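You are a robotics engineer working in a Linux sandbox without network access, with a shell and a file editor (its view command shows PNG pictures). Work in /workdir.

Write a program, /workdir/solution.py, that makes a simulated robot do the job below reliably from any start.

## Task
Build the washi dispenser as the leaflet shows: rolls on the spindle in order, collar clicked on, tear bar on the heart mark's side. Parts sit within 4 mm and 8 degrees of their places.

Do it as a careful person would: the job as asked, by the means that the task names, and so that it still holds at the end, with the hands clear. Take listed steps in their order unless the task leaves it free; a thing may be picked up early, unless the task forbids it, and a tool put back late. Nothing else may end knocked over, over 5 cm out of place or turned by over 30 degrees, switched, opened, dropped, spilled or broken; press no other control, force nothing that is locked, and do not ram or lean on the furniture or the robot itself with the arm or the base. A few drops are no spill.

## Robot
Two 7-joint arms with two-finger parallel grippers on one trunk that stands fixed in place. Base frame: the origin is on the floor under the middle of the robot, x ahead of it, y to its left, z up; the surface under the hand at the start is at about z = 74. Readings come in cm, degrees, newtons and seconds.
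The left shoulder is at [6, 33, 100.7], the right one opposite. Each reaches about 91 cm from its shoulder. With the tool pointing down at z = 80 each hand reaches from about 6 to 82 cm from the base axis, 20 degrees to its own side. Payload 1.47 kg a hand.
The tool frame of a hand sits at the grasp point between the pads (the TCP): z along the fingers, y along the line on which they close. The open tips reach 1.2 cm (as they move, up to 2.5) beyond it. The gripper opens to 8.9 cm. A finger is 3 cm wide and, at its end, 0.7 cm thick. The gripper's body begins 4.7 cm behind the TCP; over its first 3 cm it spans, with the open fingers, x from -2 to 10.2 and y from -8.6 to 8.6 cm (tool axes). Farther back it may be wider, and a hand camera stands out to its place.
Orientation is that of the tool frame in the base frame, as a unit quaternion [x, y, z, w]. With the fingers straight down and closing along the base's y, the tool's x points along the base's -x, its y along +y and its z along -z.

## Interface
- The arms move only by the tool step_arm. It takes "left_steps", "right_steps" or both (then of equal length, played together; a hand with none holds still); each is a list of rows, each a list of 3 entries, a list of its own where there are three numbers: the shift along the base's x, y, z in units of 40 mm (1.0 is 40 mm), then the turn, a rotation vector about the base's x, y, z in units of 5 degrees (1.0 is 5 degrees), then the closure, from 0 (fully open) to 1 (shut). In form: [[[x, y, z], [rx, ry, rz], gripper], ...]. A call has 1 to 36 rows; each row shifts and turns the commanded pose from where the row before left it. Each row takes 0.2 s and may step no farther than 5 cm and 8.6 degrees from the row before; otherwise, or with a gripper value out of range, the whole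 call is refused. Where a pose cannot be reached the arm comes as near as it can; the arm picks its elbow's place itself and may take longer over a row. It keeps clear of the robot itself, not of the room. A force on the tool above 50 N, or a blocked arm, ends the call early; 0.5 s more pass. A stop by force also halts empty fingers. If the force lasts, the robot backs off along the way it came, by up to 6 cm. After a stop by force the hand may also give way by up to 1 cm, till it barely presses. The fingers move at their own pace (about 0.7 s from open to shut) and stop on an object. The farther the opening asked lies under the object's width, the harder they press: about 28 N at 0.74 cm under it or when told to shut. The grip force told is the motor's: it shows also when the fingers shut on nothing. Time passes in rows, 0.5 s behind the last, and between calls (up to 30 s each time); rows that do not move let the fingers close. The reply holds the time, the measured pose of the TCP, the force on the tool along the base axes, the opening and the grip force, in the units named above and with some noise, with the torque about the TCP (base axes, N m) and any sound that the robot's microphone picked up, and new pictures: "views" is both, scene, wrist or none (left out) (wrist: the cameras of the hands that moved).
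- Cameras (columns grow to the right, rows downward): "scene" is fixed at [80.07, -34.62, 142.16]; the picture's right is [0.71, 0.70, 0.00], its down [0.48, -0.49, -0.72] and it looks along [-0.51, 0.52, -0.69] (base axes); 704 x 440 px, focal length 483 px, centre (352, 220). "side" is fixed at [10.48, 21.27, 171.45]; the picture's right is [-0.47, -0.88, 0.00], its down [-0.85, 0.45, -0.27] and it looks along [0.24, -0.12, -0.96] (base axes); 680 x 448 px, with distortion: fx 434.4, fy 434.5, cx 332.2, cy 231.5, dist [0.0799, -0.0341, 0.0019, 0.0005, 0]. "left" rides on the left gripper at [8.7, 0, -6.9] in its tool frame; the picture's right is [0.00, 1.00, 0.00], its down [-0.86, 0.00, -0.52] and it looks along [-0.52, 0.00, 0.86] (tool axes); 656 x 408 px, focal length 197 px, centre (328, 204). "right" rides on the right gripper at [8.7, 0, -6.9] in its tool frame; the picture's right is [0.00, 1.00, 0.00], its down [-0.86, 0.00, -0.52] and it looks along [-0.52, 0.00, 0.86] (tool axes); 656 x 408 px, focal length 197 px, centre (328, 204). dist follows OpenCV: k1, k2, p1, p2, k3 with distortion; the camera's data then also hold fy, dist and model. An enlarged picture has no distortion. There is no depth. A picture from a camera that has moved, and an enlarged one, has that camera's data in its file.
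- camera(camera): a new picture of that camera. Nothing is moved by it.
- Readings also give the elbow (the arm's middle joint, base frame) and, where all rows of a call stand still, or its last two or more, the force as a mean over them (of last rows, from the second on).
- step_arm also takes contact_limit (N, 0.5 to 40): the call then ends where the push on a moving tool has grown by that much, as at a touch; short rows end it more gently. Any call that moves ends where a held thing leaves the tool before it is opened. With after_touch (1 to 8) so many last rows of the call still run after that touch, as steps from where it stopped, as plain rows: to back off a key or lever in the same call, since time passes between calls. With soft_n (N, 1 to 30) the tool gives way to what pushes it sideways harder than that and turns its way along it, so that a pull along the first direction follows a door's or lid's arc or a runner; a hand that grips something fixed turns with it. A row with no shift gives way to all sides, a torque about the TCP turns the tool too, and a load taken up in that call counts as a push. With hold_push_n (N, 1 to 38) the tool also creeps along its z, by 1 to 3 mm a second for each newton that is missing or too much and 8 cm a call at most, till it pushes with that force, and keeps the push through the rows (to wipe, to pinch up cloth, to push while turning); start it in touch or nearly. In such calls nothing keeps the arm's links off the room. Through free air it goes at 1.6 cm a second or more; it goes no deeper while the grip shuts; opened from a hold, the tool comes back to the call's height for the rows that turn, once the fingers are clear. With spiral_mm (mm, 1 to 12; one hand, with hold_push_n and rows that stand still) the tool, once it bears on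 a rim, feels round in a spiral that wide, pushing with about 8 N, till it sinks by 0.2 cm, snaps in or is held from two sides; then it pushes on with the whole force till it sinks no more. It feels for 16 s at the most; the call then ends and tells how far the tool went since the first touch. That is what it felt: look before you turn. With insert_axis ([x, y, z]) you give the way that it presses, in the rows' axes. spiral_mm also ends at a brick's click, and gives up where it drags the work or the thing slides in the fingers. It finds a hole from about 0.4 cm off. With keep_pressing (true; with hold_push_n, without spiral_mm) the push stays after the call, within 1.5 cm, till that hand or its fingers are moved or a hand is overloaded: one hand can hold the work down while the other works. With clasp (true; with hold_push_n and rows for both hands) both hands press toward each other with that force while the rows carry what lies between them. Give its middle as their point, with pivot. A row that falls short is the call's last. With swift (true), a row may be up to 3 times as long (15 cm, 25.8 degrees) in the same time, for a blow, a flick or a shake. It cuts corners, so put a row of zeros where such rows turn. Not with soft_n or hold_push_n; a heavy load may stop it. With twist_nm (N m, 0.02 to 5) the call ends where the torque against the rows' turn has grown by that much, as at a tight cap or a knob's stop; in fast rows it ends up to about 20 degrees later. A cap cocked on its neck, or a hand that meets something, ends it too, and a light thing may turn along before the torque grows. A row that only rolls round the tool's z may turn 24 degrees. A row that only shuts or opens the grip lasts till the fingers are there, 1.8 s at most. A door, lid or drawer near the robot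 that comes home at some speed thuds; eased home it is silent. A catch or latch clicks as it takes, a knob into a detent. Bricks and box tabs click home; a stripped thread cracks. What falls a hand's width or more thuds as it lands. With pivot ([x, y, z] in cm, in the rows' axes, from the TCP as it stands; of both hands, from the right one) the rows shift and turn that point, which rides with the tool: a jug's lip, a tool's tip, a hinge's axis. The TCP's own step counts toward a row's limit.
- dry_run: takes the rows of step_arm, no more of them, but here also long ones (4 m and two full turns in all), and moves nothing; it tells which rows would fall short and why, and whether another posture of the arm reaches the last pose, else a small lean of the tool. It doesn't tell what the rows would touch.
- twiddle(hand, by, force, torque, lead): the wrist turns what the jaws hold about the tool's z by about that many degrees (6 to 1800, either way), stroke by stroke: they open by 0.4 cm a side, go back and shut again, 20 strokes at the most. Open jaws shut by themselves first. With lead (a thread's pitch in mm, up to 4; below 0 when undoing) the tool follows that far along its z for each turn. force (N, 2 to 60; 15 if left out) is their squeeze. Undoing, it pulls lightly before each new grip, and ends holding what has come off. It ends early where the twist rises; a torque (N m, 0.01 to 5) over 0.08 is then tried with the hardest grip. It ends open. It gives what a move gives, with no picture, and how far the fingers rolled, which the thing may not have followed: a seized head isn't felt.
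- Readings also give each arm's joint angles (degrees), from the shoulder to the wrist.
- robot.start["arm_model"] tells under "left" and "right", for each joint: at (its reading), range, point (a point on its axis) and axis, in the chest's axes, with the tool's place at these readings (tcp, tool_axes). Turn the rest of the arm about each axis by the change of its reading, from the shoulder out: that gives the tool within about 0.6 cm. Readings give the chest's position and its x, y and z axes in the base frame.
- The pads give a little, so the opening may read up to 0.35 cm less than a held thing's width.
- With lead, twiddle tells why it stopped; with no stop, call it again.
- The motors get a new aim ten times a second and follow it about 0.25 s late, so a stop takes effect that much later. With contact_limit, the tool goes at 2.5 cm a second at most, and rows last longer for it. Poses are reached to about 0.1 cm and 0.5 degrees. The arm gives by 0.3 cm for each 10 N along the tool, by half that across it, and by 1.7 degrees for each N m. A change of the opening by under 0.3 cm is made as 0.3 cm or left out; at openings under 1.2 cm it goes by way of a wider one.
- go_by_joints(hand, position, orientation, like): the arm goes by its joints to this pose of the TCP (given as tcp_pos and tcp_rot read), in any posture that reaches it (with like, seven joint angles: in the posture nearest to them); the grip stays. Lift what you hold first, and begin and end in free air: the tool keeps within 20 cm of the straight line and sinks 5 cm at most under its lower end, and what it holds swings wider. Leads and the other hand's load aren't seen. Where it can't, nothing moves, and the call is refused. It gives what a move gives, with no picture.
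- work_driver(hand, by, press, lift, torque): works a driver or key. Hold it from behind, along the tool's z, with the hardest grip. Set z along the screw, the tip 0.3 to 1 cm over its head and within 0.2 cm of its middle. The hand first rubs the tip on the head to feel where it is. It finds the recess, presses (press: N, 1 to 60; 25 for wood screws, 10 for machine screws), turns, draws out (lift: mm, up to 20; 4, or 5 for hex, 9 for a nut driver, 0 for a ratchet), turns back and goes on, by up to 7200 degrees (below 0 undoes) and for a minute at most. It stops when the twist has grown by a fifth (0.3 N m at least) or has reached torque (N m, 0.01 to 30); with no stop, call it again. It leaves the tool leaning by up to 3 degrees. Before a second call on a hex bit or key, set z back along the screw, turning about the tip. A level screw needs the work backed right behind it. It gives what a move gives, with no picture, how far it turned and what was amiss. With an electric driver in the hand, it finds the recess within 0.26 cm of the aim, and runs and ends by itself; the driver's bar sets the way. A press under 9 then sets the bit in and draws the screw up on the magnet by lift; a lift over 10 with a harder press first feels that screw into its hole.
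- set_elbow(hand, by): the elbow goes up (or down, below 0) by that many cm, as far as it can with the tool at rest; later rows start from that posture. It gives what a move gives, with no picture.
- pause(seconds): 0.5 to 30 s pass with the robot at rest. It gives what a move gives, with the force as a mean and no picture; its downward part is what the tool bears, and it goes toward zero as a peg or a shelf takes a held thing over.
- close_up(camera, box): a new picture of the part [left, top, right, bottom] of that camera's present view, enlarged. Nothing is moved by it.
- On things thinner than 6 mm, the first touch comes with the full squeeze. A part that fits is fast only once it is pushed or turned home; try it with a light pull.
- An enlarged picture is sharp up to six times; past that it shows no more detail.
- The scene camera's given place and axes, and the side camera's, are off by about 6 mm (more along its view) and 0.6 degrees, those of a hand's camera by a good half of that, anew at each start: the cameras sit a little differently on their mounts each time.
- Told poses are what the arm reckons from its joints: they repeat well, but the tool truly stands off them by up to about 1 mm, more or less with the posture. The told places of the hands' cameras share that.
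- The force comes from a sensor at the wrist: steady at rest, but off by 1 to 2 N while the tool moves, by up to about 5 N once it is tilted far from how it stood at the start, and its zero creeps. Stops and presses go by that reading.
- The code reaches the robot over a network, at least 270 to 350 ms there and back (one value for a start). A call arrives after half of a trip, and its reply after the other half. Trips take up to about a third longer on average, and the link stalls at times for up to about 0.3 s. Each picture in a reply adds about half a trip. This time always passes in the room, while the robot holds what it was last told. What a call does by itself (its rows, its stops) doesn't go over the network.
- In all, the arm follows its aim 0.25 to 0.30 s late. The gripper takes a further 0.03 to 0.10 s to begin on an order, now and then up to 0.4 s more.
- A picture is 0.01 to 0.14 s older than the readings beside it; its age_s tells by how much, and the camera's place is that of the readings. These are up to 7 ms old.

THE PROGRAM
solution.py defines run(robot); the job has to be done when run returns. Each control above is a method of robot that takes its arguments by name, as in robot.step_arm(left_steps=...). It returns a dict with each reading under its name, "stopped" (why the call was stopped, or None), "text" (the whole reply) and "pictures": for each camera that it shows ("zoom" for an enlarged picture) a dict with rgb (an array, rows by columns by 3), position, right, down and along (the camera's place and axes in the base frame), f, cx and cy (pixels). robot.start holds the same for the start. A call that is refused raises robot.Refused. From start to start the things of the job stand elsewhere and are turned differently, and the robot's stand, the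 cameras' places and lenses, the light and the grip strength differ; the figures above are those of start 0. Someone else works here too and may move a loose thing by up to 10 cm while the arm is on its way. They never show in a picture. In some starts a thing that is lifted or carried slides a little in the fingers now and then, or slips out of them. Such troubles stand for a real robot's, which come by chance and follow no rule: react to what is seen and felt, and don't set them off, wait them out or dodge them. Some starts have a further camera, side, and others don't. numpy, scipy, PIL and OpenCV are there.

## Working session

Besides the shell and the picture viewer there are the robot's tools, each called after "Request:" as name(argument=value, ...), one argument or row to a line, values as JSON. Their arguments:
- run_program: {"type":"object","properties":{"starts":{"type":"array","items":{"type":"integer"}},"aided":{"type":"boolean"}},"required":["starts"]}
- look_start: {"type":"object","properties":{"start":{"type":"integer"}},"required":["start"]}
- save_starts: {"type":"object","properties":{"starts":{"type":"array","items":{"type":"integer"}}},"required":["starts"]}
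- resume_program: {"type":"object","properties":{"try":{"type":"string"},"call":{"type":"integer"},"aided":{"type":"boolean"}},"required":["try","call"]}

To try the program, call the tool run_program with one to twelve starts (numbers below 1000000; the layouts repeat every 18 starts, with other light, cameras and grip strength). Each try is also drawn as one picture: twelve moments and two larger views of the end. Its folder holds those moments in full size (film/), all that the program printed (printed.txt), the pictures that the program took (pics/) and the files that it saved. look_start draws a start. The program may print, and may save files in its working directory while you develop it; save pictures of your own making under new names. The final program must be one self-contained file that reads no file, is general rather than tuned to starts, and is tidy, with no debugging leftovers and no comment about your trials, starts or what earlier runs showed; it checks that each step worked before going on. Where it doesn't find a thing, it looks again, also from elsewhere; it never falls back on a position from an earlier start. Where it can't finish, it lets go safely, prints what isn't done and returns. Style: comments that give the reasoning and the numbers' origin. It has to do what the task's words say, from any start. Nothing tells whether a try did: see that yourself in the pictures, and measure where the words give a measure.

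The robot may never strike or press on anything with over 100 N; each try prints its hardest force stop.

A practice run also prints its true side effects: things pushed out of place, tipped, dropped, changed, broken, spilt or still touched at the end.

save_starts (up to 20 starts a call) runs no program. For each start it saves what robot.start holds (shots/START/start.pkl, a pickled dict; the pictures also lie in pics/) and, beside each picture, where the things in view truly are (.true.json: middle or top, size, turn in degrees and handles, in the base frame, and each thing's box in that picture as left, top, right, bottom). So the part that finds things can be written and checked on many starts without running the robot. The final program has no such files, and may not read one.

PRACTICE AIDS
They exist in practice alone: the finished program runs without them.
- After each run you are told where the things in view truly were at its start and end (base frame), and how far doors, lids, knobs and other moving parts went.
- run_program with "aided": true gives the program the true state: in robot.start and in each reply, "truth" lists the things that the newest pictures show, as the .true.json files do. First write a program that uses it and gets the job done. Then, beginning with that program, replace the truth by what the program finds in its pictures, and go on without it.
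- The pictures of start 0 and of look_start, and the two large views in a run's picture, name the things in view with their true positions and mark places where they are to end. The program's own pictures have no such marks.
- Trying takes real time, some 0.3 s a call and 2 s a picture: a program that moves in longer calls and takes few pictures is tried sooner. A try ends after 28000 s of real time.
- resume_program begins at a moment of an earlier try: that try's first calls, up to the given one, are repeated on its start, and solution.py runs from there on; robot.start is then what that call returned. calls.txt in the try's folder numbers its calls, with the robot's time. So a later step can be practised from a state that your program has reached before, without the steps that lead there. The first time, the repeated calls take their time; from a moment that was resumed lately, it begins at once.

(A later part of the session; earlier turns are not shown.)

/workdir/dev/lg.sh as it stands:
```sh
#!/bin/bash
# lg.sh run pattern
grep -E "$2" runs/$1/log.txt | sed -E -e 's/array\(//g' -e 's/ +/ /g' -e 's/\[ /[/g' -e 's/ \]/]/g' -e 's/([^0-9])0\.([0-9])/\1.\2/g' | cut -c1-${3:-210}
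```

```bash
cd /workdir && cat src/40_arm.py; cat src/20_parts.py; cat runs/021_start341/calls.txt | sed -n '62,70p' | cut -c1-600
```

```text
# ------------------------------------------------------------------ the arms

class Trouble(Exception):
    """A step went wrong in a way that another try, after a new look, may mend."""


DOWN = np.diag([-1.0, 1.0, -1.0])      # fingers straight down, the camera on the robot's side
OPEN = 8.9                             # the gripper's full opening
CAMERA_AT = np.array([8.7, 0, -6.9])   # in the tool frame


def tip(width):
    """How far the fingertips reach beyond the TCP: they ride on 5.5 cm links (measured by touch)."""
    return np.sqrt(5.5 ** 2 - (width / 2 - 0.85) ** 2) - 2.98


@functools.lru_cache(None)
def fingers(width):
    """Pads with rounded corners, their backs and the linkage, as pictures of the hand show them."""
    shape, end, y = Shape(0.12), tip(width), width / 2
    pad = [(s * x, end - z) for s in (-1, 1) for x, z in ((1.2, 0), (1.5, 0.3), (1.5, 4))]
    linkage = [(y + 0.1, end - 4), (y + 1.4, end - 3.7), (5.3 + 0.42 * width, -3.8 - 0.33 * width),
               (4.9, -9), (min(y + 0.1, 3.3), -4.8)]
    for side in (-1, 1):
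        shape.prism(pad, *sorted((side * y, side * (y + 0.7))), (0, 2, 1))
        shape.box((-0.9, 0.9), (side * y, side * (y + 1.35)), (end - 4.3, end - 0.8))
        shape.prism([(side * a, b) for a, b in linkage], -1.4, 1.4, (1, 2, 0))
    return shape


PALM = (Shape(0.3).prism([(-2.2, -4.7), (2.2, -4.7), (3.8, -15), (-3.8, -15)], -5, 5, (0, 2, 1))
        .box((-5.5, -3), (-2, 2), (-12, -7.7)).box((-4.5, 4.5), (-5.3, 5.3), (-22, -15)))
CAMERA = (Shape(0.3).prism([(7.3, -7.5), (9.4, -6.1), (10.9, -8.5), (8.6, -9.9)], -1.5, 1.5, (0, 2, 1))
          .prism([(3.4, -11.4), (8, -8.3), (8.6, -9.4), (3.4, -12.8)], -0.6, 0.6, (0, 2, 1)))
LINK_R = 6.5    # no link of the arm is thicker


def hand_at(T, width):
    return [(fingers(round(float(np.clip(width, 0, OPEN)), 1)), T), (PALM, T), (CAMERA, T)]


class Kinematics:
    """The arm's joints after robot.start["arm_model"]; angles in radians in here."""

    def __init__(self, model, chest):
        self.zero = np.radians(model["at"])
        self.low, self.high = np.radians(model["range"]).T
        self.points = carry(chest, model["point"])
        self.axes = unit(np.array(model["axis"]) @ chest[:3, :3].T)
        self.tool = chest @ pose(model["tcp"], Rotation.from_matrix(np.transpose(model["tool_axes"])).as_matrix())

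    def forward(self, q):
        """The tool's pose, and each joint's point and axis."""
        R, t, points, axes = np.eye(3), np.zeros(3), [], []
        for point, axis, own in zip(self.points, self.axes,
                                    Rotation.from_rotvec(self.axes * (q - self.zero)[:, None]).as_matrix()):
            points.append(R @ point + t)
            axes.append(R @ axis)
            R = R @ own
            t = points[-1] - R @ point
        return pose(t, R) @ self.tool, np.array(points), np.array(axes)

    def links(self, q):
        """Points along the upper arm, the forearm and the wrist, and in the housings beside elbow and wrist."""
        _, points, axes = self.forward(q)
        ends = points[[1, 3, 5, 6]]
        return (np.vstack([np.linspace(a, b, n) for a, b, n in zip(ends, ends[1:], (5, 8, 3))]),
                np.array([points[k] + side * out * axes[k] for k, out in ((3, 6), (5, 3)) for side in (-1, 1)]))

    def solve(self, T, q, tidy):
        """Joints near q for the pose T, and how nimble the arm is there; tidy keeps the elbow upright."""
        for _ in range(40):
            now, points, axes = self.forward(q)
            # A radian counts as 20 cm, about the hand's length.
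            error = np.r_[T[:3, 3] - now[:3, 3], 20 * np.radians(rotvec(T[:3, :3] @ now[:3, :3].T))]
            J = np.vstack([np.cross(axes, now[:3, 3] - points).T, 20 * axes.T])
            back = J.T @ np.linalg.inv(J @ J.T + 0.3 * np.eye(6))
            spare = np.linalg.svd(J)[2][-1]
            step = back @ error - tidy * spare * (spare @ (q * [0, 0, 0.9, 0, 0.1, 0, 0]))
            q = q + step * min(1, 0.5 / max(np.abs(step).max(), 1e-9))
            if np.abs(step).max() < 0.003:
                break
        if tidy:
            q = (q + np.pi) % (2 * np.pi) - np.pi
        margin = np.minimum(q - self.low, self.high - q).min()
        if np.linalg.norm(error) > 0.15 or margin < np.radians(9 if tidy else 4):
            return None, 0
        return q, np.linalg.svd(J)[1][-1]

    def posture(self, T, also=()):
        """Joints for T from which straight moves to the other poses are easy, and that posture's cost."""
        wrist = T[:3, 3] - 20 * T[:3, 2] - self.points[0]
        if np.linalg.norm(wrist) > 74:      # beyond the stretched arm
            return None, np.inf
        for twist in (0, 80, -80):
            seed = np.radians([heading(wrist) * self.axes[0, 2], 0, 0, 110, twist, 60, 0])
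            q, nimble = self.solve(T, seed, 1)
            for other in also:
                if q is not None:
                    there, nimble_there = self.solve(other, q, 0)
                    nimble = min(nimble, nimble_there if there is not None and np.abs(there - q).max() < 0.8 else 0)
            if q is not None and nimble > 3 and abs(q[2]) < 1 and abs(q[4]) < 2.3:
                return q, 8 / nimble + 0.3 * abs(q[4]) + 0.2 * max(0, abs(q[6]) - 2)
        return None, np.inf


class Arm:
    """One arm: its readings, what it holds, and the moves that the job is made of."""

    def __init__(self, robot, side):
        self.robot, self.side = robot, side
        start = robot.start
        self.kin = Kinematics(start["arm_model"][side], pose(start["chest position"], np.transpose(start["chest axes"])))
        self.mount = np.eye(4)                  # the camera's true pose in its told one
        self.load = self.hold = None            # the held part, and its pose in the tool frame
        self.closure = 0.0
        self.read(start)
        self.aim, self.home = self.tool, self.joints
        picture = start["pictures"][side]
        self.lens = picture["f"], np.array([picture["cx"], picture["cy"]]), np.array(picture["rgb"].shape[1::-1])
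        self.camera = inv(self.tool) @ View(picture, self.mount).told
        # At rest the hand hangs high, right before its shoulder: clear of the other one and of the wall.
        self.rest = self.kin.posture(pose(self.kin.points[0] + (26, 0, 9), turn(180 * Z) @ DOWN))[0]

    def read(self, reply):
        self.reply = reply
        self.tool = pose(reply[self.side + "_tcp_pos"], Rotation.from_quat(reply[self.side + "_tcp_rot"]).as_matrix())
        self.joints = np.radians(reply[self.side + "_joint angles"])
        self.width = reply[self.side + "_gripper_width"]
        if self.load:
            self.load.pose = self.tool @ self.hold
            if not self.grips(self.load_width):
                part, self.load, self.aim = self.load, None, self.tool
                part.lose()
                raise Trouble(f"the {part.name} has left the fingers")

    def grips(self, width):
        """Whether the fingers press on something this wide. Their pads give by up to 0.35 cm."""
        return self.reply[self.side + "_gripper_force"] > 1 and max(width - 0.45, width / 2) < self.width < width + 0.25

    def heard(self, sound):
        return sound in str(self.reply.get("heard"))

    def take(self, part, hold):
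        self.load, self.hold, self.load_width = part, hold, self.width
        part.pose = self.tool @ hold

    def shapes(self, T=None, width=None):
        """The hand with its load, as it stands or as it would at T."""
        T = self.tool if T is None else T
        return hand_at(T, width or self.width) + ([(self.load.shape, T @ self.hold)] if self.load else [])

    def rows(self, rows, **options):
        self.read(self.robot.step_arm(**{self.side + "_steps": rows}, **options))
        if self.reply["stopped"]:
            self.aim = self.tool
        return not self.reply["stopped"]

    def still(self, count):
        return [[[0, 0, 0], [0, 0, 0], self.closure]] * count

    def line(self, T, pace=1.5, **options):
        """Go straight to T at pace cm a row; tells whether the move ran to its end."""
        shift, twist = T[:3, 3] - self.aim[:3, 3], rotvec(T[:3, :3] @ self.aim[:3, :3].T)
        count = int(max(np.linalg.norm(shift) / pace, np.linalg.norm(twist) / 4)) + 1
        rows = [[(shift / count / 4).tolist(), (twist / count / 5).tolist(), self.closure]] * count
        self.aim = T
        return all(self.rows(rows[k:k + 36], **options) for k in range(0, count, 36))

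    def move(self, T, pace=1.5, **options):
        """A straight move that has to arrive."""
        arrived = self.line(T, pace, **options)
        distance, off = apart(self.tool, T)
        if not arrived or distance > 0.5 or off > 3:
            self.aim = self.tool
            raise Trouble(f"the {self.side} hand was stopped {distance:.1f} cm short")

    def swing_to(self, q, splits=2):
        """Go by the joints; a move that the robot refuses is tried in halves, and at last as a straight one."""
        T = self.kin.forward(q)[0]
        try:
            reply = self.robot.go_by_joints(hand=self.side, position=T[:3, 3].tolist(), like=np.degrees(q).tolist(),
                                            orientation=Rotation.from_matrix(T[:3, :3]).as_quat().tolist())
        except self.robot.Refused:
            if not splits:
                return self.move(T, 1)
            self.swing_to((self.joints + q) / 2, splits - 1)
            return self.swing_to(q, splits - 1)
        self.read(reply)
        self.aim = self.tool
        if apart(self.tool, T)[0] > 1:
            raise Trouble(f"the {self.side} arm was stopped on its way")

    def ask(self, width):
        """Set the opening for the next rows."""
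        self.closure = float(np.clip(1 - width / OPEN, 0, 1))

    def open_to(self, width):
        """Open or close, and wait till the fingers stand."""
        self.ask(width)
        for _ in range(4):
            before = self.width
            self.rows(self.still(2))
            if abs(self.width - before) < 0.06:
                break

    def vantage(self, target, azimuth, elevation, distance, aim):
        """The tool's pose that shows the target aim degrees above the picture's middle, clear of the fingers."""
        eye = target + distance * turn(azimuth * Z) @ turn(-elevation * Y) @ X
        tilt = 90 - elevation + aim - angle(self.camera[:3, 2], Z)
        R = turn((azimuth + 180) * Z) @ turn(-tilt * Y) @ DOWN
        return pose(eye - R @ self.camera[:3, 3], R)

    def frame_round(self, points):
        """The box of the camera's picture that holds the points; it is sharp up to six times enlarged."""
        f, centre, size = self.lens
        q = carry(inv(self.tool @ self.camera @ self.mount), points)
        pixels = (f * q[:, :2] / np.maximum(q[:, 2:], 1) + centre).clip(0, size)
        share = np.clip((np.ptp(pixels, axis=0) / size).max(), 1 / 6, 1)
        corner = ((pixels.min(0) + pixels.max(0) - share * size) / 2).clip(0, size * (1 - share))
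        return [int(round(v)) for v in np.r_[corner, corner + share * size]]


# ------------------------------------------------------------------ the kit
# All measures of the kit were taken from calibrated close-ups of its parts.

TABLE_Z = 74.0          # given with the robot
BOARD_Z = TABLE_Z + 1   # the kit's board is 1 cm thick

# Spindle: z runs from the flange to the long pin, the origin is in the middle.
PIN_END, FLANGE_FOOT, FLANGE_TOP, BARREL_END = 6.5, -5.15, -3.95, 3.95
PIN_R, BARREL_R, FLANGE_R = 0.4, 1.5, 1.9
SPINDLE = (Shape().rod(PIN_R, 0.1 - PIN_END, FLANGE_FOOT).rod(FLANGE_R, FLANGE_FOOT + 0.14, FLANGE_TOP - 0.14)
           .rod(BARREL_R, FLANGE_TOP, BARREL_END - 0.33).rod(PIN_R, BARREL_END - 0.33, PIN_END - 0.1)
           .rim(PIN_R, -PIN_END, -1, 0.1).rim(FLANGE_R, FLANGE_FOOT, -1, 0.14).rim(FLANGE_R, FLANGE_TOP, 1, 0.14)
           .rim(BARREL_R, BARREL_END, 1, 0.33).rim(PIN_R, PIN_END, 1, 0.1))

# Roll and collar: z is the axis. A roll's white core shows as a bright ring on both faces.
ROLL_R, ROLL_H, COLLAR_R, COLLAR_H = 2.1, 1.5, 1.9, 1.2
ROLL = Shape().rod(ROLL_R, -ROLL_H / 2, ROLL_H / 2)
COLLAR = Shape().rod(COLLAR_R, -0.5, 0.5).rod(COLLAR_R - 0.1, -COLLAR_H / 2, COLLAR_H / 2, False)
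for face in (-1, 1):
    ROLL.circle(1.55, face * 0.76, 1).circle(1.70, face * 0.76, -1).rim(ROLL_R, face * 0.76, face, 0.02)
    COLLAR.circle(0.43, face * 0.6, 1).circle(1.8, face * 0.6, -1).circle(COLLAR_R, face * 0.5)

# Cheek: a 0.6 cm plate in the x-z plane, the origin at the root of its tab, the bar's slit toward -x.
TAB, CHEEK_T, CHEEK_TOP = 1.45, 0.6, 5.3
NOTCH_X, NOTCH_Z, SLIT_X, SLIT_Z, SLIT_TOP = 1.35, 3.6, -3.05, 2.22, 3.5
CHEEK_OUTLINE = [(-2.5, 0), (-4.25, 0), (-4.25, 3.27), (-4.0, 3.5), (-3.36, 3.5), (-3.21, 3.3), (-3.21, 2.22),
                 (-2.88, 2.22), (-2.88, 3.3), (-2.68, 3.56), (-0.45, 5.3), (0.62, 5.3), (0.92, 4.8), (0.92, 3.6),
                 (1.78, 3.6), (1.78, 4.8), (2.08, 5.3), (3.16, 5.3), (4.35, 3.2), (4.35, 0), (2.5, 0),
                 (2.5, -1.3), (2.37, -1.45), (-2.37, -1.45), (-2.5, -1.3)]
CHEEK = Shape()
for piece in (CHEEK_OUTLINE[1:6] + [(-3.21, 0)], CHEEK_OUTLINE[8:13] + [(0.92, 0), (-2.88, 0)],
              CHEEK_OUTLINE[15:20] + [(1.78, 0)], CHEEK_OUTLINE[20:] + [(-2.5, 2.22), (2.5, 2.22)],
              [(-4.25, 0), (-4.25, 2.22), (0, 3.6), (1.78, 3.6), (4.35, 0)]):
    CHEEK.prism(piece, -CHEEK_T / 2, CHEEK_T / 2, (0, 2, 1))
for (x0, z0), (x1, z1) in zip(CHEEK_OUTLINE, np.roll(CHEEK_OUTLINE, -1, 0)):
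    for y in (-CHEEK_T / 2, CHEEK_T / 2):
        CHEEK.line((x0, y, z0), (x1, y, z1))
    CHEEK.line((x0, -0.24, z0), (x0, 0.24, z0))

# Tear bar: long in x, thin in y, the origin in the middle.
BAR_L, BAR_T, BAR_H = 12.8, 0.3, 2.2
BAR = Shape().box((-6.4, 6.4), (-0.15, 0.15), (-1.1, 1.1))
for face in (-1, 1):
    BAR.frame((-6.4, 6.4), (-0.15, 0.15), face * 1.1)
    for y in (-0.15, 0.15):
        BAR.line((face * 6.4, y, -1.1), (face * 6.4, y, 1.1))

# Base: the origin in the middle of its top, the heart on its -x side, a slot for a cheek at each end.
BASE_H, SLOT_Y = 2.0, 5.55
BASE = Shape(0.25).box((-5.2, 5.2), (-7.2, 7.2), (-BASE_H, -0.04)).frame((-5.2, 5.2), (-7.2, 7.2), 0, -1)
for y in (-SLOT_Y, SLOT_Y):
    BASE.frame((-2.52, 2.52), (y - 0.32, y + 0.32), -0.04, 1)

# The stand, whose hole holds the spindle upright; the origin in the middle of its top.
STAND = Shape().box((-2.5, 2.5), (-2.5, 2.5), (-1.8, -0.06)).frame((-2.49, 2.49), (-2.49, 2.49), -0.01)
STAND.circle(0.43, -0.06, 1)
ON_STAND = pose(-FLANGE_FOOT * Z)      # the spindle in it

# The board with the stand, the cheeks' rack and the bar's rests; the origin in the middle of its top.
STAND_ON_BOARD = pose((10, -5.5, 1.8))
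RACK_SLOTS = [pose((x, 19.5, 1.75), turn(-90 * Z)) for x in (-3, -9)]
BAR_REST = pose((6.5, 19, 1.5), turn(90 * Z))
HOLDERS = [Shape(0.25).box(x, y, (0, top)) for x, y, top in
           (((-11, -1), (15, 24), 1.7), ((4.5, 8.5), (14.2, 15.8), 1.3), ((4.5, 8.5), (22.2, 23.8), 1.3))]
BOARD = (Shape(0.5).box((-15, 15), (-28, 28), (-1, 0)).frame((-15, 15), (-28, 28), 0)
         .frame((-11, -1), (15, 24), 1.7).frame((7.5, 12.5), (-8, -3), 1.8))

# The leaflet, a sheet 42 cm wide that leans back by 30 degrees; the origin in the middle of its foot.
LEAFLET = Shape(0.6).prism([(0, 0), (15.3, 26.5), (19.3, 0)], -21, 21, (0, 2, 1))
LEAFLET.line((0, -21, 0.3), (0, 21, 0.3))
for y in (-21, 21):
    LEAFLET.line((0, y, 0), (11.5, y, 20))

# The table. Round the board, in its frame: the room to leave to other people's things beside its far
# corners, the table's front edge, and the walls to the right and behind with 2 cm to spare.
TABLE = Shape(20).box((0, 120), (-80, 80), (TABLE_Z - 5, TABLE_Z))
NEIGHBOURS = [Shape(0.6).box((8, 35), (31, 55), (-1, 6)).box((11.5, 31), (34.5, 52), (-1, 10)),
              Shape(0.6).box((9, 30), (-52, -30.5), (-1, 3.5))]
TABLE_FRONT, WALL_Y = -20, -60
WALLS = Shape(20).box((-90, 80), (-80, WALL_Y), (-1, 120)).box((58, 80), (-80, 120), (-1, 120))

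# The leaflet's steps 2 to 6, from the flange up, with each roll's colour relative to its white core.
ROLL_COLOURS = {"pink": (0.94, 0.61, 0.74), "teal": (0.25, 0.64, 0.65), "orange": (0.95, 0.59, 0.30),
                "purple": (0.54, 0.43, 0.76), "black": (0.29, 0.29, 0.32)}
62 140.2 s step_arm
63 142.9 s step_arm
64 144.7 s step_arm
65 146.0 s step_arm
66 148.6 s step_arm
67 149.8 s step_arm
68 151.4 s step_arm
69 152.7 s step_arm
70 155.7 s step_arm
```

```bash
cd /workdir && for f in runs/01[2-9]*/log.txt runs/02*/log.txt; do if grep -q "PLAN spindle .* w 0.8" $f; then echo $f; grep -E "PLAN spindle|spindle has left|sight spindle|DROP" $f | cut -c1-200 | head -6; fi; done; dev/lg.sh 021_start341 'PLAN|TROUBLE|VERIFY spindle' 190 | tail -32
```

```text
runs/014_start217/log.txt
[98s #64] PLAN spindle left [ 22.  54.   7.  75.  66.  28. -97.] w 0.8 G [ 2.02 -0.    6.77] [-0.71  0.   -0.71] open 2.6 7.0s
[140s #80] sight spindle 2 0.74 431 [-0.17  0.05  0.53 -0.17 -1.35  0.08] | host 0.77 297 [ 0.03  0.02 -0.02  0.12 -0.13 -0.06] | obs [array([ 0.19, -0.03,  0.12])] 
[527s #278] PLAN spindle right [ 48.  40.  -3.  86. -49.  65. 116.] w 4.2 G [1.13 0.   0.28] [-0.71  0.   -0.71] open 6.0 8.1s
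[568s #294] sight spindle 2 0.57 447 [-0.09 -0.17  0.16  0.72 -0.54  0.73] | host 0.66 1333 [ 0.01  0.01 -0.   -0.1  -0.01 -0.09] | obs [array([-0.06, -0.07,  0.04])] 
runs/014_start220/log.txt
[88s #54] PLAN spindle left [   8.    7.    0.  137.   50.   55. -111.] w 0.8 G [ 2.14 -0.    6.36] [-0.82  0.   -0.57] open 2.6 17.6s
[125s #66] sight spindle 2 0.73 420 [ 0.14 -0.02  0.31 -0.   -0.59  0.07] | host 0.81 271 [ 0.01  0.08 -0.09 -0.01 -0.11 -0.04] | obs [array([ 0.28, -0.1 ,  0.03])] 
[526s #263] PLAN spindle left [  17.   31.    2.  100.   47.   69. -126.] w 4.2 G [1.13 0.   0.28] [-0.71  0.   -0.71] open 6.0 15.7s
[568s #278] sight spindle 2 0.53 537 [ 0.04  0.07  0.33 -0.08 -4.35 -0.09] | host 0.68 1222 [-0.05  0.04  0.   -0.07  0.01 -0.33] | obs [array([-0.08,  0.03, -0.03])] 
[574s #282] sight spindle 2 0.57 533 [-0.1  -0.02 -0.09 -0.1   0.12 -0.14] | host 0.68 1252 [ 0.03 -0.03  0.02 -0.01 -0.02  0.04] | obs [array([-0.04,  0.01,  0.01])] 
runs/018_start305/log.txt
[65s #47] PLAN spindle left [ -28.   11.    1.  140.   80.   48. -121.] w 0.8 G [ 2.02 -0.    7.17] [-0.71  0.   -0.71] open 2.6 14.1s
[112s #56] DROPS {'pink roll': 0.77, 'second cheek': 0.21, 'tear bar': 0.56}
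[127s #65] sight spindle 2 0.39 417 [ -0.02   0.15   0.71  -0.05 -17.63  -0.24] | host 0.81 312 [-0.05  0.    0.04 -0.11 -0.07 -0.18] | obs [array([ 0.09,  0.14, -0.03])] 
[134s #70] sight spindle 2 0.76 419 [ 0.11 -0.03 -0.3  -0.21 -2.39  0.17] | host 0.78 280 [ 0.06  0.01 -0.09  0.24  0.1   0.25] | obs [array([ 0.11, -0.15,  0.19])] 
[174s #90] DROP pink roll [55.   -4.43 88.89]
[588s #322] DROP second cheek [41.4  23.96 82.91]
runs/018_start307/log.txt
[116s #72] PLAN spindle left [ 22.  54.   7.  75.  65.  28. -96.] w 0.8 G [ 2.02 -0.    6.77] [-0.71  0.   -0.71] open 2.6 8.0s
[150s #81] DROPS {'spindle': 0.84, 'second cheek': 0.67, 'tear bar': 0.09}
[160s #86] DROP spindle [64.31 -3.42 85.93]
[161s #87] TROUBLE the spindle has left the fingers
[619s #321] DROP second cheek [48.43 12.4  81.57]
runs/018_start310/log.txt
[65s #43] PLAN spindle left [   6.    7.    0.  138.   52.   55. -114.] w 0.8 G [ 2.14 -0.    6.76] [-0.82  0.   -0.57] open 2.6 11.3s
[108s #51] DROPS {'orange roll': 0.84, 'second cheek': 0.68, 'tear bar': 0.41}
[117s #56] sight spindle 2 0.72 434 [ 0.2   0.04  0.1   0.1  -7.43 -0.21] | host 0.76 272 [ 0.03  0.   -0.04  0.15 -0.05  0.11] | obs [array([ 0.04, -0.16,  0.07])] 
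[122s #60] sight spindle 2 0.68 416 [ 0.02 -0.05 -0.06  0.07 -0.03  0.01] | host 0.79 264 [ 0.   -0.01 -0.03  0.05  0.09 -0.04] | obs [array([ 0.05, -0.16,  0.1 ])] 
[275s #136] DROP orange roll [49.89 -4.41 91.48]
runs/018_start311/log.txt
[54s #40] PLAN spindle left [ -9.   2.   0. 144.  47.  56.  42.] w 0.8 G [2.14 0.   6.36] [-0.82  0.   -0.57] open 2.6 10.9s
[97s #49] DROPS {'collar': 0.28, 'first cheek': 0.71, 'tear bar': 0.43}
[109s #56] sight spindle 2 0.59 265 [-0.31 -0.06  0.35  0.57  3.49  0.67] | host 0.76 168 [ 0.08 -0.12 -0.03  0.18  0.1  -0.1 ] | obs [array([0.14, 0.  , 0.05])] 
[402s #209] DROP collar [32.9  -9.96 84.66]
[544s #295] DROP first cheek [36.77  3.94 82.  ]
[744s #426] PLAN spindle left [  17.   30.    2.  101.   47.   68. -126.] w 4.2 G [1.13 0.   0.28] [-0.71  0.   -0.71] open 6.0 14.7s
runs/021_start325/log.txt
[233s #108] PLAN spindle left [ 23.  54.   7.  75.  64.  27. -95.] w 0.8 G [ 2.02 -0.    6.77] [-0.71  0.   -0.71] open 2.6 8.0s
[272s #125] sight spindle 2 0.74 417 [ 0.21  0.12  0.23 -0.04 -2.42 -0.19] | host 0.75 289 [ 0.04  0.01 -0.01  0.09 -0.1  -0.01] | obs [array([ 0.24, -0.1 ,  0.19])] 
[722s #357] PLAN spindle right [ 48.  39.  -3.  87. -49.  64. 116.] w 4.2 G [1.13 0.   0.28] [-0.71  0.   -0.71] open 6.0 15.8s
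[767s #374] sight spindle 2 0.54 460 [-0.05 -0.02  0.33  0.25  0.18  0.25] | host 0.66 1282 [-0.01 -0.07 -0.05 -0.12  0.    0.03] | obs [array([-0.1 , -0.23, -0.11])] 
runs/021_start329/log.txt
[115s #55] PLAN spindle left [-15.   7.   1. 140.  50.  63.  35.] w 0.8 G [2.02 0.   6.77] [-0.71  0.   -0.71] open 2.6 22.1s
[153s #73] sight spindle 2 0.69 260 [ 0.13  0.04 -0.21  0.07  0.1   0.14] | host 0.78 173 [ 0.08 -0.18  0.04  0.11  0.21 -0.07] | obs [array([-0.03, -0.19,  0.09])] 
[628s #304] PLAN spindle left [  17.   30.    2.  100.   47.   69. -126.] w 4.2 G [1.13 0.   0.28] [-0.71  0.   -0.71] open 6.0 12.9s
[669s #320] sight spindle 2 0.49 514 [-0.12  0.01  0.22 -0.21  0.51 -0.22] | host 0.67 1272 [ 0.05 -0.06  0.01 -0.2  -0.16 -0.12] | obs [array([-0.07, -0.02,  0.12])] 
runs/021_start341/log.txt
[121s #58] PLAN spindle left [ -27.   10.    1.  140.   79.   47. -120.] w 0.8 G [ 2.02 -0.    7.17] [-0.71  0.   -0.71] open 2.6 7.1s
[149s #66] TROUBLE the spindle has left the fingers
[238s #113] PLAN spindle left [-22.  26.   0. 162. -29. -63. -23.] w 0.8 G [ 1.89 -0.    7.66] [-0.57  0.   -0.82] open 1.6 6.0s
[259s #121] TROUBLE the spindle has left the fingers
[496s #239] PLAN spindle right [ 35.  40.   1.  89.   5.  17. -66.] w 3.0 G [1.6  0.   3.05] [-0.71  0.   -0.71] open 4.8 24.4s
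[540s #257] PLAN spindle right [ 34.  43.   1.  84.   8.  23. 113.] w 3.0 G [ 1.48 -0.    1.57] [-0.57  0.   -0.82] open 4.8 23.0s
[121s #58] VERIFY spindle [59.37 32.9 76.7] [.04 1.07]
[121s #58] PLAN spindle left [-27. 10. 1. 140. 79. 47. -120.] w .8 G [2.02 -0. 7.17] [-.71 0. -.71] open 2.6 7.1s
[149s #66] TROUBLE the spindle has left the fingers
[238s #113] VERIFY spindle [61.5 34.37 76.55] [.1 2.99]
[238s #113] PLAN spindle left [-22. 26. 0. 162. -29. -63. -23.] w .8 G [1.89 -0. 7.66] [-.57 0. -.82] open 1.6 6.0s
[259s #121] TROUBLE the spindle has left the fingers
[313s #153] VERIFY spindle [54.4 5.94 81.39] REFUTED
[342s #166] VERIFY spindle [62.89 36.65 75.68] REFUTED
[373s #180] VERIFY spindle [54.66 5.73 84.44] REFUTED
[402s #193] VERIFY spindle [54.67 5.73 84.45] REFUTED
[431s #206] VERIFY spindle [62.85 36.66 75.71] REFUTED
[468s #223] VERIFY spindle [29. 21.23 77.87] REFUTED
[496s #239] VERIFY spindle [71.21 13.12 78.78] [.97 30.]
[496s #239] PLAN spindle right [35. 40. 1. 89. 5. 17. -66.] w 3.0 G [1.6 0. 3.05] [-.71 0. -.71] open 4.8 24.4s
[526s #242] TROUBLE the spindle is no longer where it was
[540s #257] PLAN spindle right [34. 43. 1. 84. 8. 23. 113.] w 3.0 G [1.48 -0. 1.57] [-.57 0. -.82] open 4.8 23.0s
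[577s #260] TROUBLE the spindle is no longer where it was
[590s #275] PLAN spindle left [32. 32. -4. 99. -50. 41. -33.] w 3.0 G [1.48 -0. 1.57] [-.57 0. -.82] open 4.8 36.7s
[626s #277] TROUBLE the spindle is no longer where it was
[636s #291] PLAN spindle left [29. 39. -2. 78. -26. 61. -32.] w 3.0 G [1.48 -0. 3.37] [-.57 0. -.82] open 4.8 25.0s
[672s #293] TROUBLE the spindle is no longer where it was
[680s #307] PLAN spindle right [41. 42. -3. 105. 12. -18. -43.] w 3.0 G [1.6 0. 1.25] [-.71 0. -.71] open 4.8 32.4s
[722s #310] TROUBLE the spindle is no longer where it was
[737s #325] PLAN spindle left [34. 45. -0. 125. 37. -59. 16.] w 3.0 G [1.6 0. 1.25] [-.71 0. -.71] open 4.8 28.5s
[780s #328] TROUBLE the spindle is no longer where it was
[802s #334] TROUBLE there is no clear way for the right arm
[813s #338] TROUBLE there is no clear way for the right arm
[824s #342] TROUBLE there is no clear way for the right arm
```

```bash
cd /workdir && grep -h "PLAN spindle" runs/021*/log.txt | cut -c1-160; ls runs/021_start341 | grep -E "spindle" | tr '\n' ' '; cat mont.py
```

```text
[122s #60] PLAN spindle left [ -12.   10.    1.  133.   53.   49. -128.] w 3.0 G [ 1.72 -0.    0.97] [-0.82  0.   -0.57] open 4.8 7.8s
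[642s #321] PLAN spindle left [   7.   27.    2.  105.   43.   74. -133.] w 4.2 G [1.13 0.   0.28] [-0.71  0.   -0.71] open 6.0 19.3s
[134s #62] PLAN spindle right [  10.   22.    1.  114.   30.   71. -144.] w 3.0 G [ 1.72 -0.    0.97] [-0.82  0.   -0.57] open 4.8 5.9s
[676s #320] PLAN spindle left [   7.   27.    2.  105.   43.   74. -133.] w 4.2 G [1.13 0.   0.28] [-0.71  0.   -0.71] open 6.0 13.3s
[130s #64] PLAN spindle left [ 46.   5.  -0. 146. -74.  51. 142.] w 3.0 G [ 1.6  -0.    1.25] [-0.71  0.   -0.71] open 4.8 21.6s
[655s #329] PLAN spindle left [   7.   27.    2.  105.   43.   74. -134.] w 4.2 G [1.13 0.   0.28] [-0.71  0.   -0.71] open 6.0 20.3s
[233s #108] PLAN spindle left [ 23.  54.   7.  75.  64.  27. -95.] w 0.8 G [ 2.02 -0.    6.77] [-0.71  0.   -0.71] open 2.6 8.0s
[722s #357] PLAN spindle right [ 48.  39.  -3.  87. -49.  64. 116.] w 4.2 G [1.13 0.   0.28] [-0.71  0.   -0.71] open 6.0 15.8s
[139s #72] PLAN spindle left [ 49.  26.  -1. 106. -31.  67. -46.] w 3.0 G [1.72 0.   2.77] [-0.82  0.   -0.57] open 4.8 9.3s
[635s #323] PLAN spindle right [ 47.  38.  -3.  88. -44.  75. -55.] w 4.2 G [ 1.13 -0.    0.28] [-0.71  0.   -0.71] open 6.0 12.6s
[217s #102] PLAN spindle right [ 24.  33.  -3.  94. -41.  55. 106.] w 3.0 G [1.48 0.   1.57] [-0.57  0.   -0.82] open 4.8 34.1s
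[749s #347] PLAN spindle right [ 44.  34.  -3.  96. -52.  60. 117.] w 4.2 G [1.13 0.   0.28] [-0.71  0.   -0.71] open 6.0 14.8s
[115s #55] PLAN spindle left [-15.   7.   1. 140.  50.  63.  35.] w 0.8 G [2.02 0.   6.77] [-0.71  0.   -0.71] open 2.6 22.1s
[628s #304] PLAN spindle left [  17.   30.    2.  100.   47.   69. -126.] w 4.2 G [1.13 0.   0.28] [-0.71  0.   -0.71] open 6.0 12.9s
[110s #58] PLAN spindle left [ 62.  30.  -2. 102. -38.  67. 131.] w 3.0 G [ 1.72 -0.   -1.03] [-0.82  0.   -0.57] open 4.8 10.1s
[651s #314] PLAN spindle right [ 54.  26.  -2. 106. -42.  74. -46.] w 4.2 G [ 1.13 -0.    0.28] [-0.71  0.   -0.71] open 6.0 16.5s
[121s #61] PLAN spindle left [  -7.   21.    2.  116.   30.   47. -109.] w 3.0 G [ 1.74 -0.    2.3 ] [-0.94  0.   -0.34] open 4.8 10.7s
[746s #387] PLAN spindle left [  12.   27.    2.  104.   45.   70. -130.] w 4.2 G [1.13 0.   0.28] [-0.71  0.   -0.71] open 6.0 18.6s
[138s #64] PLAN spindle left [13. 37.  0. 88.  6. 91.  8.] w 3.0 G [1.72 0.   0.97] [-0.82  0.   -0.57] open 4.8 5.1s
[663s #322] PLAN spindle left [   7.   27.    2.  104.   42.   74. -133.] w 4.2 G [1.13 0.   0.28] [-0.71  0.   -0.71] open 6.0 14.3s
[115s #57] PLAN spindle right [ 27.  16.   0. 119.  -2.  90.  -2.] w 3.0 G [ 1.6  -0.    1.25] [-0.71  0.   -0.71] open 4.8 63.0s
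[647s #310] PLAN spindle left [  16.   29.    3.  102.   53.   59. -120.] w 4.2 G [1.13 0.   0.28] [-0.71  0.   -0.71] open 6.0 21.4s
[121s #58] PLAN spindle left [ -27.   10.    1.  140.   79.   47. -120.] w 0.8 G [ 2.02 -0.    7.17] [-0.71  0.   -0.71] open 2.6 7.1s
[238s #113] PLAN spindle left [-22.  26.   0. 162. -29. -63. -23.] w 0.8 G [ 1.89 -0.    7.66] [-0.57  0.   -0.82] open 1.6 6.0s
[496s #239] PLAN spindle right [ 35.  40.   1.  89.   5.  17. -66.] w 3.0 G [1.6  0.   3.05] [-0.71  0.   -0.71] open 4.8 24.4s
[540s #257] PLAN spindle right [ 34.  43.   1.  84.   8.  23. 113.] w 3.0 G [ 1.48 -0.    1.57] [-0.57  0.   -0.82] open 4.8 23.0s
[590s #275] PLAN spindle left [ 32.  32.  -4.  99. -50.  41. -33.] w 3.0 G [ 1.48 -0.    1.57] [-0.57  0.   -0.82] open 4.8 36.7s
[636s #291] PLAN spindle left [ 29.  39.  -2.  78. -26.  61. -32.] w 3.0 G [ 1.48 -0.    3.37] [-0.57  0.   -0.82] open 4.8 25.0s
[680s #307] PLAN spindle right [ 41.  42.  -3. 105.  12. -18. -43.] w 3.0 G [1.6  0.   1.25] [-0.71  0.   -0.71] open 4.8 32.4s
[737s #325] PLAN spindle left [ 34.  45.  -0. 125.  37. -59.  16.] w 3.0 G [1.6  0.   1.25] [-0.71  0.   -0.71] open 4.8 28.5s
o041_spindle.jpg o042_spindle.jpg o043_spindle.jpg o058_spindle.jpg o061_spindle.jpg o086_spindle.jpg o087_spindle.jpg o088_spindle.jpg o089_spindle.jpg o094_spindle.jpg o095_spindle.jpg o096_spindle.jpg o097_spindle.jpg o098_spindle.jpg o101_spindle.jpg o102_spindle.jpg o103_spindle.jpg o104_spindle.jpg o109_spindle.jpg o110_spindle.jpg o111_spindle.jpg o113_spindle.jpg o116_spindle.jpg o141_spindle.jpg o142_spindle.jpg o143_spindle.jpg o144_spindle.jpg o145_spindle.jpg o150_spindle.jpg o153_spindle.jpg o155_spindle.jpg o156_spindle.jpg o157_spindle.jpg o158_spindle.jpg o159_spindle.jpg o164_spindle.jpg o166_spindle.jpg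 o168_spindle.jpg o169_spindle.jpg o170_spindle.jpg o171_spindle.jpg o172_spindle.jpg o177_spindle.jpg o178_spindle.jpg o180_spindle.jpg o182_spindle.jpg o183_spindle.jpg o184_spindle.jpg o185_spindle.jpg o186_spindle.jpg o191_spindle.jpg o193_spindle.jpg o195_spindle.jpg o196_spindle.jpg o197_spindle.jpg o198_spindle.jpg o199_spindle.jpg o204_spindle.jpg o206_spindle.jpg o208_spindle.jpg o209_spindle.jpg o210_spindle.jpg o211_spindle.jpg o212_spindle.jpg o217_spindle.jpg o218_spindle.jpg o219_spindle.jpg o220_spindle.jpg o221_spindle.jpg o223_spindle.jpg o225_spindle.jpg o226_spindle.jpg o227_spindle.jpg o228_spindle.jpg o229_spindle.jpg o234_spindle.jpg o235_spindle.jpg o236_spindle.jpg o237_spindle.jpg o239_spindle.jpg o242_spindle.jpg o257_spindle.jpg o260_spindle.jpg o275_spindle.jpg o277_spindle.jpg o291_spindle.jpg o293_spindle.jpg o307_spindle.jpg o310_spindle.jpg o325_spindle.jpg o328_spindle.jpg r043_spindle.jpg r058_spindle.jpg r111_spindle.jpg r113_spindle.jpg r150_spindle.jpg r164_spindle.jpg r177_spindle.jpg r178_spindle.jpg r191_spindle.jpg r204_spindle.jpg r217_spindle.jpg r218_spindle.jpg r221_spindle.jpg r234_spindle.jpg r237_spindle.jpg r239_spindle.jpg r257_spindle.jpg r275_spindle.jpg r291_spindle.jpg r307_spindle.jpg r325_spindle.jpg import sys,cv2,numpy as np
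def mont(files,out,cols=2,w=None,lab=True):
    ims=[]
    for f in files:
        im=cv2.imread(f) if isinstance(f,str) else f
        if w: im=cv2.resize(im,(w,int(im.shape[0]*w/im.shape[1])),interpolation=cv2.INTER_AREA)
        if lab and isinstance(f,str): cv2.putText(im,f.split('/')[-1][:-4],(4,14),0,.5,(0,0,255),1)
        ims.append(im)
    H=max(i.shape[0] for i in ims);W=max(i.shape[1] for i in ims)
    rows=(len(ims)+cols-1)//cols
    M=np.zeros((rows*H,cols*W,3),np.uint8)
    for k,im in enumerate(ims): M[k//cols*H:k//cols*H+im.shape[0],k%cols*W:k%cols*W+im.shape[1]]=im
    cv2.imwrite(out,M)
if __name__=='__main__':
    mont(sys.argv[4:],sys.argv[1],int(sys.argv[2]),int(sys.argv[3]) or None)
```

```bash
cd /workdir/runs/021_start341 && python3 ../../mont.py ../../v/a.png 3 520 o061_spindle.jpg o116_spindle.jpg o164_spindle.jpg o166_spindle.jpg r237_spindle.jpg r239_spindle.jpg r150_spindle.jpg r178_spindle.jpg r221_spindle.jpg
```

```text
(no output)
```

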